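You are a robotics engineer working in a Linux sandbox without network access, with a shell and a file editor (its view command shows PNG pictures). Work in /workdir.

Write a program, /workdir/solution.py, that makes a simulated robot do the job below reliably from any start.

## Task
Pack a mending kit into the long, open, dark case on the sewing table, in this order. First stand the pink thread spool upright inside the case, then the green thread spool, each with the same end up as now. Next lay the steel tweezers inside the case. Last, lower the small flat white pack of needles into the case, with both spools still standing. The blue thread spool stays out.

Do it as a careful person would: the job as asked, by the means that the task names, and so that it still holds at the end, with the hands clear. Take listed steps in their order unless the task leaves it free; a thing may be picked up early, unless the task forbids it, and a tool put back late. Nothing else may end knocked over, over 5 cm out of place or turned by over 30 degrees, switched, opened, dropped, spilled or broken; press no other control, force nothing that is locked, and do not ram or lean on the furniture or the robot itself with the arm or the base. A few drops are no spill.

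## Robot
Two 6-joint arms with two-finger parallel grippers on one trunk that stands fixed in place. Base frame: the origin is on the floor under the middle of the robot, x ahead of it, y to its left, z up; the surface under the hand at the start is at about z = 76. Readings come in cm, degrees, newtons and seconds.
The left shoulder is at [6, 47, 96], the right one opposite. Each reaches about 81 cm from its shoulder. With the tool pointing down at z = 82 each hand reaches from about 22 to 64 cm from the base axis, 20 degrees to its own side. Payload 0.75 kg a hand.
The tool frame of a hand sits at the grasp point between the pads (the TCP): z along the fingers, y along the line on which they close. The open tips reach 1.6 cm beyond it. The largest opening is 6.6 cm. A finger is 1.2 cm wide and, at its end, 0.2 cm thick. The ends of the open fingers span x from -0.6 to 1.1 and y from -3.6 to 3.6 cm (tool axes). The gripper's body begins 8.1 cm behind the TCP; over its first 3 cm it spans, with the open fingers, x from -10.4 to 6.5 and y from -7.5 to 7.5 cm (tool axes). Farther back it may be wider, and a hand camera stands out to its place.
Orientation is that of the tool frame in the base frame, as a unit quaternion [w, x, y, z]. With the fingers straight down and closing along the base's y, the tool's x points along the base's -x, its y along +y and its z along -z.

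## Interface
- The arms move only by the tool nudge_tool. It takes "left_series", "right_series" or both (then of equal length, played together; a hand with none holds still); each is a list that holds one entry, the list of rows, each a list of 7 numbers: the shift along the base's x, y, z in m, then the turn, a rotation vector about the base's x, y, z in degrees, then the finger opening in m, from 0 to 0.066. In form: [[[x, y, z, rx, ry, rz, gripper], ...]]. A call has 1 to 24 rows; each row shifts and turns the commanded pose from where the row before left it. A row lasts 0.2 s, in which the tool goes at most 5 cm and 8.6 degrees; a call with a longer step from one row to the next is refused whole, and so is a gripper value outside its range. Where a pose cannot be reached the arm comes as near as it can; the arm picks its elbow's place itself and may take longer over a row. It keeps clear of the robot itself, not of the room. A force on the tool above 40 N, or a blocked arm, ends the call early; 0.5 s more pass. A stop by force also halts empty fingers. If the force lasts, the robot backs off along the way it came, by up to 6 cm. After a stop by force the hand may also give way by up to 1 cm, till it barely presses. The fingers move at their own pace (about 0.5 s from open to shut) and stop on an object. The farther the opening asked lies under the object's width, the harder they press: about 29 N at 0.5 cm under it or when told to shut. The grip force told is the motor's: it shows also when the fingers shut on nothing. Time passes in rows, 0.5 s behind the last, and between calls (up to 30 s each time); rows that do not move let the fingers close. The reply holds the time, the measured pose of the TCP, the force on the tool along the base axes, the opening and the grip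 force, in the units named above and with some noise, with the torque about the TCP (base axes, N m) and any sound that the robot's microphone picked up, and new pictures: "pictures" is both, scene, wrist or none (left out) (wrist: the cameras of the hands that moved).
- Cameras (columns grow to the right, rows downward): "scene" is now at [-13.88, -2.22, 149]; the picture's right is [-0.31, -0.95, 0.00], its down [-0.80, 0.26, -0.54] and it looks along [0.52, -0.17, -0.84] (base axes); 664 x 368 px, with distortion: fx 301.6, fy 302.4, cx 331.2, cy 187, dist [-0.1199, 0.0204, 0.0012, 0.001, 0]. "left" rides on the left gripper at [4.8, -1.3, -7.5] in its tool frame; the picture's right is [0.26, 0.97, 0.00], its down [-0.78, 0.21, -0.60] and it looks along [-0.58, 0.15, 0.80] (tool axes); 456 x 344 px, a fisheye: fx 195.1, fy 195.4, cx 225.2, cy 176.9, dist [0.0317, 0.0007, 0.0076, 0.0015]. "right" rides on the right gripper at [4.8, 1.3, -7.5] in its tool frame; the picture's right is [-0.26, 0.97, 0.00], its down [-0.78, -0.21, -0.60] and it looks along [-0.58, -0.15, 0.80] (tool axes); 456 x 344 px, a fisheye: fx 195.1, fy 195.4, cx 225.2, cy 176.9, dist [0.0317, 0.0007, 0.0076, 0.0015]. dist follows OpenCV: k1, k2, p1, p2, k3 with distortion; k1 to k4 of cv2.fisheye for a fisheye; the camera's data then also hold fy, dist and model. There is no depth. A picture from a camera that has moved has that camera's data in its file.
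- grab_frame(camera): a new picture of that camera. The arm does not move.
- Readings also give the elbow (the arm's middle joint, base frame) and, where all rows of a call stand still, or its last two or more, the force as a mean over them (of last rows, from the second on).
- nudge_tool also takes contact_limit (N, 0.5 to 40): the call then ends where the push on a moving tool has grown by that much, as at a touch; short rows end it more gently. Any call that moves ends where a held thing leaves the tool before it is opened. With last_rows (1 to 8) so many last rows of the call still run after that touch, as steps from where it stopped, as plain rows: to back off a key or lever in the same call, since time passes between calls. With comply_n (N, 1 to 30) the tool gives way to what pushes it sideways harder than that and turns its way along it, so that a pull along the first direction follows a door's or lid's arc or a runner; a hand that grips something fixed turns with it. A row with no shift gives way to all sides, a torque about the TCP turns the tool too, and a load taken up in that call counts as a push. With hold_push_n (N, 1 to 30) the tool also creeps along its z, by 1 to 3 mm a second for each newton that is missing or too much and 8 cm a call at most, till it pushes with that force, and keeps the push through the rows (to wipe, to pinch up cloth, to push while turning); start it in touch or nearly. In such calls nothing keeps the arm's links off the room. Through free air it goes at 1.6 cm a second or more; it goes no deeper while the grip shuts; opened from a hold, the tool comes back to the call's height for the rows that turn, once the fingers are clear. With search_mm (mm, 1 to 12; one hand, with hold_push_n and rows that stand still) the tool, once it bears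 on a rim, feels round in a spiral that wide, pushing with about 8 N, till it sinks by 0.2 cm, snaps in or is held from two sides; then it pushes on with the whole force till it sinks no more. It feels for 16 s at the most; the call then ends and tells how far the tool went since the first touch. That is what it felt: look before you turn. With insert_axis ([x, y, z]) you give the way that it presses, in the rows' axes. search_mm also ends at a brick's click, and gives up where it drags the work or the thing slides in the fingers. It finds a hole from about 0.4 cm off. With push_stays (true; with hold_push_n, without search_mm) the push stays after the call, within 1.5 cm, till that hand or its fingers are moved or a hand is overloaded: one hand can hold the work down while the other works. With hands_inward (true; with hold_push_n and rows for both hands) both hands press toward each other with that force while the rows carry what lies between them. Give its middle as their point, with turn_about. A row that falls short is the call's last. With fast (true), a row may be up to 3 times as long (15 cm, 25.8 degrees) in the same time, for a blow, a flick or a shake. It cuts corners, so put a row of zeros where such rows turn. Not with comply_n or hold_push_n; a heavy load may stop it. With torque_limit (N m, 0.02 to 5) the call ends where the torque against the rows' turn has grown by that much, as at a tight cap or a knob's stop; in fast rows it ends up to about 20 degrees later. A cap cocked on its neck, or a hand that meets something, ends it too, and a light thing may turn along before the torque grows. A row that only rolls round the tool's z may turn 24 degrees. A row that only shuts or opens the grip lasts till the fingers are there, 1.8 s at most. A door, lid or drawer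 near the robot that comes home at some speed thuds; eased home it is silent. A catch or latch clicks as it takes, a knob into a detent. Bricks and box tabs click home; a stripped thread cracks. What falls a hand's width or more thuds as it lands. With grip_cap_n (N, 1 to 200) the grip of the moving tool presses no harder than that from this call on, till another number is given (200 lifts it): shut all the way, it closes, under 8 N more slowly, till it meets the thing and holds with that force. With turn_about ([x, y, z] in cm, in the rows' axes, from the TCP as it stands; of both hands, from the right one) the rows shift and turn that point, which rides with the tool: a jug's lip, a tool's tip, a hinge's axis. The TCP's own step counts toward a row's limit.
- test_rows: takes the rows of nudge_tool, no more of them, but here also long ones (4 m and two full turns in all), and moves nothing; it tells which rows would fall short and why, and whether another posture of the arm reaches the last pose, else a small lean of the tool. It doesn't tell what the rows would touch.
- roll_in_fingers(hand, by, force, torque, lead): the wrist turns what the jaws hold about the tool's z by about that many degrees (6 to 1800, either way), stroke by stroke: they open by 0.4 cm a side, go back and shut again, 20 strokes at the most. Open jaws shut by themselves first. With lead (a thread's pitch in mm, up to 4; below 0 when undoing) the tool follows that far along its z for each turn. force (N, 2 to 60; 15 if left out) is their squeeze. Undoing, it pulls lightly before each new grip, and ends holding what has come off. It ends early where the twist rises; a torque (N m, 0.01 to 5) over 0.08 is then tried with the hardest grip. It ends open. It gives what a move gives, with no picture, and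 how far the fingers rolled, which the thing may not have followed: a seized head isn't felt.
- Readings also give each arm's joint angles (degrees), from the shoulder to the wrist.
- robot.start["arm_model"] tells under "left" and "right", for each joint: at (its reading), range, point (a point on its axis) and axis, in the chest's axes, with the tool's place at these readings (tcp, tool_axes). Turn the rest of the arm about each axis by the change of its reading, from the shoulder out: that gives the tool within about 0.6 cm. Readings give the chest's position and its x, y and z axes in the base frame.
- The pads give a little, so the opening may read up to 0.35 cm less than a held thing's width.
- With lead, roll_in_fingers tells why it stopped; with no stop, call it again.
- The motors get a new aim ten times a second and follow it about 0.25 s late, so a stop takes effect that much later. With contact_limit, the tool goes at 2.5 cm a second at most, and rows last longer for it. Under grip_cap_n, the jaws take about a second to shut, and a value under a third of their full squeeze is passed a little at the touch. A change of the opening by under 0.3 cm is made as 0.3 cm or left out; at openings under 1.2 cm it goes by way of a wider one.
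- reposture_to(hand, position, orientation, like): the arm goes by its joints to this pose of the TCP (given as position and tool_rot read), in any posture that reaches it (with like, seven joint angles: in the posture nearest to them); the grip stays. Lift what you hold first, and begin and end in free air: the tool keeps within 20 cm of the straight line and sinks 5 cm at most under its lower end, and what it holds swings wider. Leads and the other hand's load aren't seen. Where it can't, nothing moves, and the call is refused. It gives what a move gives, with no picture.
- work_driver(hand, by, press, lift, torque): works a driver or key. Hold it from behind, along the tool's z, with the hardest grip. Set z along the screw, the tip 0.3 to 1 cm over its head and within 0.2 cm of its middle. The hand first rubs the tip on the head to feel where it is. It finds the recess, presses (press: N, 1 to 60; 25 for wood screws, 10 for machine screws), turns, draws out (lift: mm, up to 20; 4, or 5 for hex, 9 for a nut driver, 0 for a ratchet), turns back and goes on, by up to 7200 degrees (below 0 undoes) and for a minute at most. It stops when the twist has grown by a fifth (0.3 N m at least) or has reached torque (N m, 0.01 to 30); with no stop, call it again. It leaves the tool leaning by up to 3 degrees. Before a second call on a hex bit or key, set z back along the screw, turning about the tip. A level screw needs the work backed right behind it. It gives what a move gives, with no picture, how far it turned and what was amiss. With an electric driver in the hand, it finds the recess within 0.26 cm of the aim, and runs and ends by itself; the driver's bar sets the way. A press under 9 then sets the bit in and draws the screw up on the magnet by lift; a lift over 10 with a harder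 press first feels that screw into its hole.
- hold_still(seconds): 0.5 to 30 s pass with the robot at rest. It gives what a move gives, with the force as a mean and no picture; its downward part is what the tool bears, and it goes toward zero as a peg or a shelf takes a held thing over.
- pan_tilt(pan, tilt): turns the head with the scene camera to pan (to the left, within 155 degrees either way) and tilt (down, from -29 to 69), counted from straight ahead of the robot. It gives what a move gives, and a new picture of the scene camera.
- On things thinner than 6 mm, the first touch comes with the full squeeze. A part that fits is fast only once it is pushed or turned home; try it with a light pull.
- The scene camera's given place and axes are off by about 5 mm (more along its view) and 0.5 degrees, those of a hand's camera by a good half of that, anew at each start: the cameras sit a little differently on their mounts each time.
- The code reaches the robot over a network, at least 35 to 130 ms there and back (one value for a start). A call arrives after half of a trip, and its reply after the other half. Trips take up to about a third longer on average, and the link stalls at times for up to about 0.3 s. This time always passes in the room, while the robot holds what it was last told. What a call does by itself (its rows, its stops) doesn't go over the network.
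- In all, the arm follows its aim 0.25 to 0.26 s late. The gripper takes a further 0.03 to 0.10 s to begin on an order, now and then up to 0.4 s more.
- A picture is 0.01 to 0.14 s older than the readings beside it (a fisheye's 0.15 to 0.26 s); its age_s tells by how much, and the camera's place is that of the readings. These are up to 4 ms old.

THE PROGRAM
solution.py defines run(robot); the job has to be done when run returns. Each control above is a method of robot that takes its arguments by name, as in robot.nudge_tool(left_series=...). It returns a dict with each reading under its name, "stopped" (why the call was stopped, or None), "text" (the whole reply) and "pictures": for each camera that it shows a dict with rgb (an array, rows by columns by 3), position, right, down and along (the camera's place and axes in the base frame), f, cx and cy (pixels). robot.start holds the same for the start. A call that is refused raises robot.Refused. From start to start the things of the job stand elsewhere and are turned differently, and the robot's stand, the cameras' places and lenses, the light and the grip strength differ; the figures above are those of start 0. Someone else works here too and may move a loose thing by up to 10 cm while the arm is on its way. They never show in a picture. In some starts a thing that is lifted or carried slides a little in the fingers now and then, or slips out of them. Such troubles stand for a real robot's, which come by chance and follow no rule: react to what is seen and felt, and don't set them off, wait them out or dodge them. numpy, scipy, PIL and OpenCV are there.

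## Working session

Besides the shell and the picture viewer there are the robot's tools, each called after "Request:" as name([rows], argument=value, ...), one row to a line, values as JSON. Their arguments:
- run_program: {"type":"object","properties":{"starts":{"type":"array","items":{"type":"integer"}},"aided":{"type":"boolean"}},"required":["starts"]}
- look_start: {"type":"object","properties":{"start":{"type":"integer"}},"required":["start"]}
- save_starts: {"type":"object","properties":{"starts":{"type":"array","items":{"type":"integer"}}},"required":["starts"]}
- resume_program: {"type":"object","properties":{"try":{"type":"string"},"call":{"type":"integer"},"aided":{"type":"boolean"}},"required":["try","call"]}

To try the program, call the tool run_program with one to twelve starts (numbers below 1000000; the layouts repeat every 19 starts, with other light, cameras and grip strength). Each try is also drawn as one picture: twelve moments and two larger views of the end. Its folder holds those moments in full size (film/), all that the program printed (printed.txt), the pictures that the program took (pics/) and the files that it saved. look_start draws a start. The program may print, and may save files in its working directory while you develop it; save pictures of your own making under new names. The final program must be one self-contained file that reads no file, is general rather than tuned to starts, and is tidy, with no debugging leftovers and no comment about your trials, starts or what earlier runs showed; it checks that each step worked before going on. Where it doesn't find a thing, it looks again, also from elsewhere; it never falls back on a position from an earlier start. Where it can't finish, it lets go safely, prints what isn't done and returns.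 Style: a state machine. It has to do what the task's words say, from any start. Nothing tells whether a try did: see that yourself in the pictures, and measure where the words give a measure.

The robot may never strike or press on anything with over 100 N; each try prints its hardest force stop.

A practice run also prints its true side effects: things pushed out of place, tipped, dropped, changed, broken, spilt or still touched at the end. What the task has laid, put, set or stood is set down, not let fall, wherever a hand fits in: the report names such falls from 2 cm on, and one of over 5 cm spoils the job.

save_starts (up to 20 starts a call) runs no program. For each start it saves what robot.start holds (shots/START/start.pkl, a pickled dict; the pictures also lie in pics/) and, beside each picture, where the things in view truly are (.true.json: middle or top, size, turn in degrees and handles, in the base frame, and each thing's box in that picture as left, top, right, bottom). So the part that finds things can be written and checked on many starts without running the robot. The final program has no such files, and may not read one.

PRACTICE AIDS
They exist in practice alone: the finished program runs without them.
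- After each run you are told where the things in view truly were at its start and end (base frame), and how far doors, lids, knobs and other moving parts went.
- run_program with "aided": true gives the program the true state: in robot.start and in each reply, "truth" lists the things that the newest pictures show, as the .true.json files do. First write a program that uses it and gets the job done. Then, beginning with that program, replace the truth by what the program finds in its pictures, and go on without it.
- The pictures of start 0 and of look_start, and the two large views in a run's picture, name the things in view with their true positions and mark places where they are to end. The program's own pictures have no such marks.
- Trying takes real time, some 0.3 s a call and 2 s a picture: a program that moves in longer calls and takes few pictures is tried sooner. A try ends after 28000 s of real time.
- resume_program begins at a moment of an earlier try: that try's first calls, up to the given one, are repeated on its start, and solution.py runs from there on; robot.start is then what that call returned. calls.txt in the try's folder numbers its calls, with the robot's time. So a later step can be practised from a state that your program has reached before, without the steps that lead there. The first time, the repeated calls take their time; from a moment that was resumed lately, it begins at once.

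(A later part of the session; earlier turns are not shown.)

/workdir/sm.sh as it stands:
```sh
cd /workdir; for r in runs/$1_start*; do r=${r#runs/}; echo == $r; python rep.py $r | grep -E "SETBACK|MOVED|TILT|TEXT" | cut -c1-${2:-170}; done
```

Request:
run_program(starts=[21,40,37,31,28,20], aided=true)

```text
start 21: the program ran to its end; ended at 354 s after 202 calls; force stops 5, the hardest at 40 N; side effects: none; picture: runs/013_start21/film.png
truly, at the start (base frame, cm): thread spool middle [53.7, 74.7, 78.1], turned 48.0 degrees; thread spool middle [68.4, 33.7, 78.1], turned -97.0 degrees; tweezers middle [44.5, 56.9, 76.4], turned -29.0 degrees; black case of eyelet boxes middle [73.3, 60.5, 80.3], turned -32.0 degrees; sealed pack of machine needles middle [59.6, 47.9, 76.4], turned -105.0 degrees; handwheel middle [50.0, 74.4, 93.5], turned to 0.0 degrees (shut 0.0, open 360.0); lamp key middle [46.5, 81.6, 102.5], slid to -0.0 (shut 0.0, open 0.3); reverse lever middle [35.6, 77.7, 89.2], turned to -0.0 degrees (shut 0.0, open 22.0); seam key middle [41.1, 87.0, 102.5], slid to -0.0 (shut 0.0, open 0.3)
truly, at the end (base frame, cm): thread spool middle [66.6, 68.0, 78.5], turned 8.0 degrees; eyelet case top [73.2, 60.4, 76.4], turned -32.0 degrees; thread spool middle [71.2, 64.7, 78.5], turned -25.0 degrees; tweezers middle [67.2, 62.9, 76.8], turned 141.0 degrees; black case of eyelet boxes middle [73.2, 60.4, 80.3], turned -32.0 degrees; sealed pack of machine needles middle [65.3, 64.1, 77.7], turned -25.0 degrees; reverse lever middle [35.6, 77.7, 89.2], turned to -0.0 degrees (shut 0.0, open 22.0); lamp key middle [46.5, 81.6, 102.5], slid to -0.0 (shut 0.0, open 0.3); handwheel middle [50.0, 74.4, 93.5], turned to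 0.0 degrees (shut 0.0, open 360.0); winder latch middle [35.0, 89.9, 100.3], turned to 0.0 degrees (shut 0.0, open 48.0); stitch length dial middle [29.8, 84.6, 89.2], turned to 90.0 degrees (shut 0.0, open 180.0)
truly, parts that move: handwheel turns from 0 (shut) to 360 (open) degrees: 0 at the start, 0 to 0 on the way, 0 at the end; lamp key slides from 0 (shut) to 3 (open) mm: -0 at the start, -0 to -0 on the way, -0 at the end; reverse lever turns from 0 (shut) to 22 (open) degrees: -0 at the start, -0 to -0 on the way, -0 at the end; seam key slides from 0 (shut) to 3 (open) mm: -0 at the start, -0 to -0 on the way, -0 at the end; winder latch turns from 0 (shut) to 48 (open) degrees: 0 at the start, 0 to 0 on the way, 0 at the end; stitch length dial turns from 0 (shut) to 180 (open) degrees: 90 at the start, 90 to 90 on the way, 90 at the end; tack key slides from 0 (shut) to 3 (open) mm: -0 at the start, -0 to -0 on the way, -0 at the end; main switch turns from 0 (shut) to 180 (open) degrees: 180 at the start, 180 to 180 on the way, 180 at the end
Setback: the left arm was stopped: stopped in row 3 (left hand): the force on the tool passed its limit at 40 N (the readings are from after the stop); the commanded pose is now the measured one
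Setback: the left arm was stopped: stopped in row 2 (left hand): the force on the tool passed its limit at 40 N (the readings are from after the stop); the commanded pose is now the measured one
Setback: the left arm was stopped: stopped in row 1 (left hand): the force on the tool passed its limit at 40 N (the readings are from after the stop); the commanded pose is now the measured one
Setback: no room in the case for the needle pack
Setback: the left arm was stopped: stopped in row 1 (left hand): the force on the tool passed its limit at 40 N (the readings are from after the stop); the commanded pose is now the measured one
Setback: the case is not where it was
Setback: the left arm was stopped: stopped in row 4 (left hand): the force on the tool passed its limit at 40 N (the readings are from after the stop); the commanded pose is now the measured one
Setback: the case is not where it was
The kit is packed.

start 40: the program ran to its end; ended at 308 s after 177 calls; force stops 1, the hardest at 40 N; side effects: none; picture: runs/013_start40/film.png
truly, at the start (base frame, cm): thread spool middle [53.7, 74.7, 78.1], turned 48.0 degrees; thread spool middle [68.4, 33.7, 78.1], turned -97.0 degrees; tweezers middle [44.5, 56.9, 76.4], turned -29.0 degrees; black case of eyelet boxes middle [73.3, 60.5, 80.3], turned -32.0 degrees; sealed pack of machine needles middle [59.6, 47.9, 76.4], turned -105.0 degrees; handwheel middle [50.0, 74.4, 93.5], turned to 0.0 degrees (shut 0.0, open 360.0); reverse lever middle [35.6, 77.7, 89.2], turned to -0.0 degrees (shut 0.0, open 22.0); lamp key middle [46.5, 81.6, 102.5], slid to -0.0 (shut 0.0, open 0.3)
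truly, at the end (base frame, cm): thread spool middle [65.2, 65.5, 78.5], turned -57.0 degrees; eyelet case top [73.3, 60.5, 76.4], turned -32.0 degrees; thread spool middle [66.3, 68.6, 78.5], turned 7.0 degrees; tweezers middle [72.7, 62.1, 76.8], turned -16.0 degrees; black case of eyelet boxes middle [73.3, 60.5, 80.3], turned -32.0 degrees; sealed pack of machine needles middle [71.1, 60.9, 77.3], turned 140.0 degrees; reverse lever middle [35.6, 77.7, 89.2], turned to -0.0 degrees (shut 0.0, open 22.0); lamp key middle [46.5, 81.6, 102.5], slid to -0.0 (shut 0.0, open 0.3); handwheel middle [50.0, 74.4, 93.5], turned to 0.0 degrees (shut 0.0, open 360.0); winder latch middle [35.0, 89.9, 100.3], turned to 0.0 degrees (shut 0.0, open 48.0); stitch length dial middle [29.8, 84.6, 89.2], turned to 90.0 degrees (shut 0.0, open 180.0)
truly, parts that move: handwheel turns from 0 (shut) to 360 (open) degrees: 0 at the start, 0 to 0 on the way, 0 at the end; reverse lever turns from 0 (shut) to 22 (open) degrees: -0 at the start, -0 to -0 on the way, -0 at the end; lamp key slides from 0 (shut) to 3 (open) mm: -0 at the start, -0 to -0 on the way, -0 at the end; tack key slides from 0 (shut) to 3 (open) mm: -0 at the start, -0 to -0 on the way, -0 at the end; seam key slides from 0 (shut) to 3 (open) mm: -0 at the start, -0 to -0 on the way, -0 at the end; winder latch turns from 0 (shut) to 48 (open) degrees: 0 at the start, 0 to 0 on the way, 0 at the end; stitch length dial turns from 0 (shut) to 180 (open) degrees: 90 at the start, 90 to 90 on the way, 90 at the end; main switch turns from 0 (shut) to 180 (open) degrees: 180 at the start, 180 to 180 on the way, 180 at the end
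Setback: the left arm was stopped: stopped in row 1 (left hand): the force on the tool passed its limit at 40 N (the readings are from after the stop); the commanded pose is now the measured one
Setback: there is too little room round the green spool
Setback: there is too little room round the green spool
The kit is packed.

start 37: the program ran to its end; ended at 302 s after 157 calls; force stops 0; side effects: none; picture: runs/013_start37/film.png
truly, at the start (base frame, cm): thread spool middle [46.7, 18.9, 78.1], turned 9.0 degrees; thread spool middle [34.0, -17.9, 78.1], turned -24.0 degrees; tweezers middle [33.2, 19.2, 76.4], turned -106.0 degrees; black case of eyelet boxes middle [52.7, -4.4, 80.3], turned 110.0 degrees; sealed pack of machine needles middle [33.8, -0.4, 76.4], turned 50.0 degrees; handwheel middle [53.0, 22.3, 93.5], turned to 0.0 degrees (shut 0.0, open 360.0); lamp key middle [55.6, 29.8, 102.5], slid to -0.0 (shut 0.0, open 0.3); reverse lever middle [45.1, 34.7, 89.2], turned to -0.0 degrees (shut 0.0, open 22.0); tack key middle [55.6, 33.7, 102.5], slid to -0.0 (shut 0.0, open 0.3); stitch length dial middle [45.9, 43.8, 89.2], turned to 90.0 degrees (shut 0.0, open 180.0); winder latch middle [53.3, 43.8, 100.3], turned to 0.0 degrees (shut 0.0, open 48.0); winder spindle middle [55.0, 47.5, 99.6], turned to 0.0 degrees (shut 0.0, open 360.0); main switch middle [69.5, 17.0, 82.6], turned to 180.0 degrees (shut 0.0, open 180.0)
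truly, at the end (base frame, cm): thread spool middle [57.7, -11.5, 78.5], turned -43.0 degrees; eyelet case top [52.7, -4.4, 76.4], turned 110.0 degrees; thread spool middle [55.2, -13.9, 78.5], turned 131.0 degrees; tweezers middle [50.6, 2.9, 76.8], turned 117.0 degrees; black case of eyelet boxes middle [52.7, -4.4, 80.3], turned 110.0 degrees; sealed pack of machine needles middle [53.9, -6.1, 76.8], turned 109.0 degrees; pre-tension nut middle [46.3, 62.5, 98.0], turned to 135.0 degrees (shut 0.0, open 270.0); winder latch middle [53.3, 43.8, 100.3], turned to 0.0 degrees (shut 0.0, open 48.0); stitch length dial middle [45.9, 43.8, 89.2], turned to 90.0 degrees (shut 0.0, open 180.0); winder spindle middle [55.0, 47.5, 99.6], turned to 0.0 degrees (shut 0.0, open 360.0); foot pressure screw middle [54.8, 66.3, 101.9], turned to 135.0 degrees (shut 0.0, open 270.0); seam key middle [55.6, 37.5, 102.5], slid to -0.0 (shut 0.0, open 0.3); reverse lever middle [45.1, 34.7, 89.2], turned to -0.0 degrees (shut 0.0, open 22.0); tack key middle [55.6, 33.7, 102.5], slid to -0.0 (shut 0.0, open 0.3); lamp key middle [55.6, 29.8, 102.5], slid to -0.0 (shut 0.0, open 0.3)
truly, parts that move: handwheel turns from 0 (shut) to 360 (open) degrees: 0 at the start, 0 to 0 on the way, 0 at the end; lamp key slides from 0 (shut) to 3 (open) mm: -0 at the start, -0 to -0 on the way, -0 at the end; reverse lever turns from 0 (shut) to 22 (open) degrees: -0 at the start, -0 to -0 on the way, -0 at the end; tack key slides from 0 (shut) to 3 (open) mm: -0 at the start, -0 to -0 on the way, -0 at the end; stitch length dial turns from 0 (shut) to 180 (open) degrees: 90 at the start, 90 to 90 on the way, 90 at the end; winder latch turns from 0 (shut) to 48 (open) degrees: 0 at the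 start, 0 to 0 on the way, 0 at the end; winder spindle turns from 0 (shut) to 360 (open) degrees: 0 at the start, 0 to 0 on the way, 0 at the end; main switch turns from 0 (shut) to 180 (open) degrees: 180 at the start, 180 to 180 on the way, 180 at the end
Setback: there is too little room round the pink spool
The kit is packed.

start 31: the program ran to its end; ended at 257 s after 130 calls; force stops 0; side effects: none; picture: runs/013_start31/film.png
truly, at the start (base frame, cm): thread spool middle [47.5, 25.2, 78.1], turned -104.0 degrees; eyelet case top [45.0, 6.5, 76.4], turned 173.0 degrees; thread spool middle [50.8, -8.1, 78.1], turned 78.0 degrees; tweezers middle [32.2, 21.1, 76.4], turned -23.0 degrees; black case of eyelet boxes middle [45.0, 6.5, 80.3], turned 173.0 degrees; sealed pack of machine needles middle [42.0, -12.8, 76.4], turned -79.0 degrees; handwheel middle [48.0, 27.3, 93.5], turned to 0.0 degrees (shut 0.0, open 360.0); lamp key middle [50.6, 34.8, 102.5], slid to -0.0 (shut 0.0, open 0.3); tack key middle [50.6, 38.6, 102.5], slid to -0.0 (shut 0.0, open 0.3); reverse lever middle [40.1, 39.7, 89.2], turned to -0.0 degrees (shut 0.0, open 22.0); seam key middle [50.6, 42.5, 102.5], slid to -0.0 (shut 0.0, open 0.3); thread spool middle [55.4, -23.0, 78.1], turned -90.0 degrees; winder latch middle [48.3, 48.8, 100.3], turned to 0.0 degrees (shut 0.0, open 48.0); stitch length dial middle [40.9, 48.8, 89.2], turned to 90.0 degrees (shut 0.0, open 180.0); table drawer middle [43.6, -6.0, 66.3], slid to 0.0 (shut 0.0, open 25.0); winder spindle middle [50.0, 52.5, 99.6], turned to 0.0 degrees (shut 0.0, open 360.0)
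truly, at the end (base frame, cm): thread spool middle [44.2, 5.6, 78.5], turned -128.0 degrees; eyelet case top [44.9, 6.6, 76.4], turned 173.0 degrees; thread spool middle [45.0, 9.5, 78.5], turned 49.0 degrees; tweezers middle [51.4, 6.2, 76.8], turned -16.0 degrees; black case of eyelet boxes middle [44.9, 6.6, 80.3], turned 173.0 degrees; sealed pack of machine needles middle [37.8, 8.6, 76.8], turned 174.0 degrees; winder latch middle [48.3, 48.8, 100.3], turned to 0.0 degrees (shut 0.0, open 48.0); winder spindle middle [50.0, 52.5, 99.6], turned to 0.0 degrees (shut 0.0, open 360.0); seam key middle [50.6, 42.5, 102.5], slid to -0.0 (shut 0.0, open 0.3); stitch length dial middle [40.9, 48.8, 89.2], turned to 90.0 degrees (shut 0.0, open 180.0); tack key middle [50.6, 38.6, 102.5], slid to -0.0 (shut 0.0, open 0.3); reverse lever middle [40.1, 39.7, 89.2], turned to -0.0 degrees (shut 0.0, open 22.0); lamp key middle [50.6, 34.8, 102.5], slid to -0.0 (shut 0.0, open 0.3); foot pressure screw middle [49.8, 71.3, 101.9], turned to 135.0 degrees (shut 0.0, open 270.0); handwheel middle [48.0, 27.3, 93.5], turned to 0.0 degrees (shut 0.0, open 360.0)
truly, parts that move: handwheel turns from 0 (shut) to 360 (open) degrees: 0 at the start, 0 to 0 on the way, 0 at the end; lamp key slides from 0 (shut) to 3 (open) mm: -0 at the start, -0 to -0 on the way, -0 at the end; tack key slides from 0 (shut) to 3 (open) mm: -0 at the start, -0 to -0 on the way, -0 at the end; reverse lever turns from 0 (shut) to 22 (open) degrees: -0 at the start, -0 to -0 on the way, -0 at the end; seam key slides from 0 (shut) to 3 (open) mm: -0 at the start, -0 to -0 on the way, -0 at the end; winder latch turns from 0 (shut) to 48 (open) degrees: 0 at the start, 0 to 0 on the way, 0 at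 the end; stitch length dial turns from 0 (shut) to 180 (open) degrees: 90 at the start, 90 to 90 on the way, 90 at the end; table drawer slides from 0 (shut) to 250 (open) mm: 0 at the start, 0 to 0 on the way, 0 at the end
Setback: the pink spool is not where it was
Setback: the case is not where it was
The kit is packed.

start 28: the program ran to its end; ended at 403 s after 203 calls; force stops 2, the hardest at 40 N; side effects: none; picture: runs/013_start28/film.png
truly, at the start (base frame, cm): thread spool middle [54.7, 23.2, 78.1], turned 35.0 degrees; thread spool middle [43.2, -6.6, 78.1], turned -18.0 degrees; tweezers middle [31.3, 18.6, 76.4], turned 112.0 degrees; black case of eyelet boxes middle [56.1, 0.2, 80.3], turned -98.0 degrees; sealed pack of machine needles middle [37.8, -14.7, 76.4], turned -38.0 degrees; handwheel middle [48.0, 27.3, 93.5], turned to 0.0 degrees (shut 0.0, open 360.0); reverse lever middle [40.1, 39.7, 89.2], turned to -0.0 degrees (shut 0.0, open 22.0); tack key middle [50.6, 38.7, 102.5], slid to -0.0 (shut 0.0, open 0.3); thread spool middle [56.6, -23.0, 78.1], turned -90.0 degrees; winder latch middle [48.3, 48.8, 100.3], turned to 0.0 degrees (shut 0.0, open 48.0); stitch length dial middle [40.9, 48.8, 89.2], turned to 90.0 degrees (shut 0.0, open 180.0); table drawer middle [43.6, -6.0, 66.3], slid to 0.0 (shut 0.0, open 25.0); main switch middle [64.5, 22.0, 82.6], turned to 180.0 degrees (shut 0.0, open 180.0); winder spindle middle [50.0, 52.5, 99.6], turned to 0.0 degrees (shut 0.0, open 360.0); switch box plug middle [73.7, -16.0, 84.0], turned -90.0 degrees
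truly, at the end (base frame, cm): thread spool middle [58.4, 3.4, 78.5], turned -124.0 degrees; eyelet case top [56.1, 0.2, 76.4], turned -98.0 degrees; thread spool middle [58.0, -5.3, 78.5], turned 21.0 degrees; tweezers middle [56.0, 7.9, 76.8], turned -101.0 degrees; black case of eyelet boxes middle [56.1, 0.2, 80.3], turned -98.0 degrees; sealed pack of machine needles middle [53.6, -8.5, 76.8], turned -98.0 degrees; winder latch middle [48.3, 48.8, 100.3], turned to 0.0 degrees (shut 0.0, open 48.0); pre-tension nut middle [41.3, 67.5, 98.0], turned to 135.0 degrees (shut 0.0, open 270.0); winder spindle middle [50.0, 52.5, 99.6], turned to 0.0 degrees (shut 0.0, open 360.0); seam key middle [50.6, 42.5, 102.5], slid to -0.0 (shut 0.0, open 0.3); stitch length dial middle [40.9, 48.8, 89.2], turned to 90.0 degrees (shut 0.0, open 180.0); tack key middle [50.6, 38.7, 102.5], slid to -0.0 (shut 0.0, open 0.3); reverse lever middle [40.1, 39.7, 89.2], turned to -0.0 degrees (shut 0.0, open 22.0); lamp key middle [50.6, 34.8, 102.5], slid to -0.0 (shut 0.0, open 0.3); foot pressure screw middle [49.8, 71.3, 101.9], turned to 135.0 degrees (shut 0.0, open 270.0); handwheel middle [48.0, 27.3, 93.5], turned to 0.0 degrees (shut 0.0, open 360.0)
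truly, parts that move: handwheel turns from 0 (shut) to 360 (open) degrees: 0 at the start, 0 to 0 on the way, 0 at the end; reverse lever turns from 0 (shut) to 22 (open) degrees: -0 at the start, -0 to -0 on the way, -0 at the end; tack key slides from 0 (shut) to 3 (open) mm: -0 at the start, -0 to -0 on the way, -0 at the end; winder latch turns from 0 (shut) to 48 (open) degrees: 0 at the start, 0 to 0 on the way, 0 at the end; stitch length dial turns from 0 (shut) to 180 (open) degrees: 90 at the start, 90 to 90 on the way, 90 at the end; table drawer slides from 0 (shut) to 250 (open) mm: 0 at the start, 0 to 0 on the way, 0 at the end; main switch turns from 0 (shut) to 180 (open) degrees: 180 at the start, 180 to 180 on the way, 180 at the end; winder spindle turns from 0 (shut) to 360 (open) degrees: 0 at the start, 0 to 0 on the way, 0 at the end
Setback: the pink spool is not where it was
Setback: the left arm was stopped: stopped in row 3 (left hand): the force on the tool passed its limit at 40 N (the readings are from after the stop); the commanded pose is now the measured one
Setback: the left arm was stopped: stopped in row 3 (left hand): the force on the tool passed its limit at 40 N (the readings are from after the stop); the commanded pose is now the measured one
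The kit is packed.

start 20: the program ran to its end; ended at 206 s after 108 calls; force stops 0; side effects: none; picture: runs/013_start20/film.png
truly, at the start (base frame, cm): thread spool middle [31.6, -1.7, 78.1], turned 88.0 degrees; eyelet case top [48.6, -9.0, 76.4], turned 90.0 degrees; thread spool middle [40.4, -31.0, 78.1], turned 162.0 degrees; tweezers middle [25.5, 13.3, 76.4], turned 108.0 degrees; black case of eyelet boxes middle [48.6, -9.0, 80.3], turned 90.0 degrees; sealed pack of machine needles middle [26.0, -29.0, 76.4], turned -145.0 degrees; handwheel middle [43.0, 17.3, 93.5], turned to 0.0 degrees (shut 0.0, open 360.0); lamp key middle [45.6, 24.8, 102.5], slid to -0.0 (shut 0.0, open 0.3); tack key middle [45.6, 28.6, 102.5], slid to -0.0 (shut 0.0, open 0.3); reverse lever middle [35.1, 29.7, 89.2], turned to -0.0 degrees (shut 0.0, open 22.0); seam key middle [45.6, 32.5, 102.5], slid to -0.0 (shut 0.0, open 0.3); stitch length dial middle [35.9, 38.8, 89.2], turned to 90.0 degrees (shut 0.0, open 180.0); thread spool middle [48.9, -33.0, 78.1], turned -90.0 degrees; main switch middle [59.5, 12.0, 82.6], turned to 180.0 degrees (shut 0.0, open 180.0)
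truly, at the end (base frame, cm): thread spool middle [46.7, -12.0, 78.5], turned -62.0 degrees; thread spool middle [50.8, -11.6, 78.5], turned -42.0 degrees; tweezers middle [48.7, -2.6, 76.8], turned 89.0 degrees; black case of eyelet boxes middle [48.6, -9.0, 80.3], turned 90.0 degrees; sealed pack of machine needles middle [48.2, -18.9, 76.8], turned 89.0 degrees; pre-tension nut middle [36.3, 57.5, 98.0], turned to 135.0 degrees (shut 0.0, open 270.0); foot pressure screw middle [44.8, 61.3, 101.9], turned to 135.0 degrees (shut 0.0, open 270.0); winder latch middle [43.3, 38.8, 100.3], turned to 0.0 degrees (shut 0.0, open 48.0); winder spindle middle [45.0, 42.5, 99.6], turned to 0.0 degrees (shut 0.0, open 360.0); tension nut middle [37.1, 57.6, 87.7], turned to 135.0 degrees (shut 0.0, open 270.0); seam key middle [45.6, 32.5, 102.5], slid to -0.0 (shut 0.0, open 0.3); stitch length dial middle [35.9, 38.8, 89.2], turned to 90.0 degrees (shut 0.0, open 180.0); tack key middle [45.6, 28.6, 102.5], slid to -0.0 (shut 0.0, open 0.3); reverse lever middle [35.1, 29.7, 89.2], turned to -0.0 degrees (shut 0.0, open 22.0); lamp key middle [45.6, 24.8, 102.5], slid to -0.0 (shut 0.0, open 0.3); presser foot middle [43.9, 61.2, 78.4], slid to -0.0 (shut 0.0, open 1.3)
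truly, parts that move: handwheel turns from 0 (shut) to 360 (open) degrees: 0 at the start, 0 to 0 on the way, 0 at the end; lamp key slides from 0 (shut) to 3 (open) mm: -0 at the start, -0 to -0 on the way, -0 at the end; tack key slides from 0 (shut) to 3 (open) mm: -0 at the start, -0 to -0 on the way, -0 at the end; reverse lever turns from 0 (shut) to 22 (open) degrees: -0 at the start, -0 to -0 on the way, -0 at the end; seam key slides from 0 (shut) to 3 (open) mm: -0 at the start, -0 to -0 on the way, -0 at the end; stitch length dial turns from 0 (shut) to 180 (open) degrees: 90 at the start, 90 to 90 on the way, 90 at the end; main switch turns from 0 (shut) to 180 (open) degrees: 180 at the start, 180 to 180 on the way, 180 at the end; pre-tension nut turns from 0 (shut) to 270 (open) degrees: 135 at the start, 135 to 135 on the way, 135 at the end
The kit is packed.
```

```bash
cd /workdir; cp core.py v013.py
sh sm.sh 013 130
```

```text
== 013_start20
== 013_start21
 87 SETBACK in inspect the left arm was stopped: stopped in row 3 (left hand): the force on the tool passed its limit at 40 N (the
 91 SETBACK in inspect the left arm was stopped: stopped in row 2 (left hand): the force on the tool passed its limit at 40 N (the
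 95 SETBACK in inspect the left arm was stopped: stopped in row 1 (left hand): the force on the tool passed its limit at 40 N (the
133 #24 insp l |gre 100% 1.00 (-0.3 1.0) |pin 100% 1.00 (-0.3 1.0) |twe 100% 0.94 (0.8 0.2 -179) TILT90
133 SETBACK in plan no room in the case for the needle pack
137 #25 insp l |cas 48% 0.72 (-0.0 1.0 1) |pac 75% 0.91 (0.2 0.9 1) |twe 100% 0.99 (0.6 0.4 -179) TILT90
150 #28 carr l |pac 100% 0.84 HELD[ 0.3  1.9  7.2] d[-0.2  0.8 -0.2] t26/24 |twe 100% 0.89 (0.3 0.5 -179) TILT90
156 #29 lowe l |pac 100% 1.00 HELD[ 0.3  2.   5.6] d[-0.   1.2 -0.4] t26/24 |twe 100% 0.84/0.89 X TILT90 tweezers MOVED [-1.3  1. 
160 SETBACK in set_down the left arm was stopped: stopped in row 1 (left hand): the force on the tool passed its limit at 40 N (th
164 #30 insp l |cas 50% 0.72 (0.0 0.8 1) |pac 100% 0.95 HELD[ 0.2  2.1  5.9] d[-0.1  1.1 -0.4] t28/26 |twe 100% 0.90 X TILT90
166 #31 carr l |pac 100% 0.98 HELD[ 0.3  2.   6.2] d[-0.1  1.1 -0.2] t32/30 |twe 100% 0.85 X TILT90
172 #32 lowe l |pac 100% 1.00 HELD[ 0.2  2.2  4.4] d[-0.1  1.2 -0.4] t29/27 case MOVED [ 1.5 -0.5  0.1]
172 SETBACK in lower the case is not where it was
173 SETBACK in recover the left arm was stopped: stopped in row 4 (left hand): the force on the tool passed its limit at 40 N (the
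176 #33 insp l |cas 52% 0.49/0.71 (1.3 -0.2 2) |pac 100% 0.97 HELD[ 0.2  2.1  5. ] d[ 0.1  1.  -0.7] t30/28 |twe 100% 0.83/0.62 X 
178 #34 carr l |pac 100% 1.00 HELD[ 0.2  2.1  5.1] d[ 0.   1.1 -0.7] t32/30 |twe 100% 0.89 X TILT90 case MOVED [-1.2  1.1 -4.5]
178 SETBACK in carry the case is not where it was
180 #35 insp l |cas 46% 0.68 (-0.4 0.9 2) |blu 83% 0.34/0.47 X |pac 100% 1.00 HELD[ 0.2  2.1  4.9] d[ 0.1  1.1 -0.7] t32/30 |twe 1
182 #36 carr l |pac 100% 0.84 HELD[ 0.3  2.   6.3] d[-0.2  0.8 -0.5] t12/9 |twe 75% 0.93 X TILT90
187 #37 lowe l |pac 100% 1.00 HELD[ 0.2  2.   5.1] d[-0.2  1.  -0.4] t9/7 case MOVED [ 0.5  0.3  5. ]
199 #38 insp l |gre 100% 1.00 (-0.3 0.9) |pin 100% 0.99 (-0.2 0.8) |pac 80% 0.99 (0.1 1.1 1) |twe 100% 0.81/0.72 X TILT90
201 #39 sear l |twe 100% 0.74/0.78 (0.0 1.0 -179) TILT90 case MOVED [ 0.  -0.3 -7. ]
== 013_start28
 37 #9 appr r |pin 100% 1.00 (-0.5 0.0) |pac 80% 0.91 (-0.2 -0.1 0) |twe 100% 0.99 (-0.5 -0.1 0) case MOVED [ 0.3  0.8 -5.8]
 39 #10 desc r |pin 100% 0.01/0.76 (-0.3 -0.0) |twe 100% 0.99 (-0.5 -0.1 0) pink MOVED [-3.7 -4.2 78.5]
 39 SETBACK in descend the pink spool is not where it was
 62 SETBACK in lower the left arm was stopped: stopped in row 3 (left hand): the force on the tool passed its limit at 40 N (the r
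168 SETBACK in set_down the left arm was stopped: stopped in row 3 (left hand): the force on the tool passed its limit at 40 N (th
173 #35 insp l |cas 42% 0.64 (-0.3 0.2 0) |gre 45% 0.75 (-0.3 0.4) |pin 100% 1.00 (-0.3 0.1) |twe 100% 0.87 (-0.4 0.0 -179) TILT90
202 #40 insp r |gre 90% 0.99 (-0.3 0.1) |pin 100% 1.00 (-0.3 0.2) |pac 80% 0.91 (-0.3 0.1 0) |twe 100% 0.72/0.73 (-0.3 0.2 -179) T
== 013_start31
 10 #4 appr l |pin 100% 0.34/0.81 (0.6 -0.1) pink MOVED [-1.9 -8.6 -7.8]
 10 SETBACK in approach the pink spool is not where it was
 71 #17 desc l |twe 100% 0.74/0.78 X tweezers MOVED [ 1.7 -0.7  0.7]
 80 SETBACK in carry the case is not where it was
 86 #21 carr l |blu 100% 0.59/0.62 (0.1 -0.4) case MOVED [ 1.7 -0.4  2.9]
== 013_start37
 19 SETBACK in carry there is too little room round the pink spool
== 013_start40
 23 SETBACK in lower the left arm was stopped: stopped in row 1 (left hand): the force on the tool passed its limit at 40 N (the r
 56 SETBACK in carry there is too little room round the green spool
 76 #19 desc l |gre 100% 1.00 (-0.0 -0.5) case MOVED [ 0.2  0.6  8.7]
 83 SETBACK in carry there is too little room round the green spool
176 #40 insp l |gre 100% 1.00 (-0.2 -0.4) |pin 56% 0.80 (-0.2 -0.4) |pac 80% 0.93 (-0.1 -0.5 -3) TILT10 |twe 100% 0.84/0.85 (-0.3 
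```

```bash
cd /workdir; ls; cat build.sh; wc -l src/*.py
```

```text
__pycache__
box.py
build.sh
c1.py
c2.py
calls.py
core.py
d1.py
d2.py
d3.py
d4.py
d5.py
d6.py
d7.py
d8.py
dev.py
devrun.py
e2.py
e3.py
e4.py
ed.py
env.py
fing.pkl
g1.py
g2.py
hull.npy
lay.py
mont.py
pics
plot.py
rep.py
runs
shots
show.py
sm.sh
solution.py
src
src_ctx4
start0
t1.py
t2.py
t3.py
tab.py
tdiag.py
tplan.py
trk.pkl
trk.py
tw.py
tw2.py
tw3.py
tw4.py
tw5.py
tw6.py
two.sh
v
v013.py
cd /workdir; cat src/p*.py > core.py
  266 src/p1_geom.py
  283 src/p2_plan.py
  638 src/p3_see.py
  108 src/p4_arm.py
  395 src/p5_job.py
 1690 total
```

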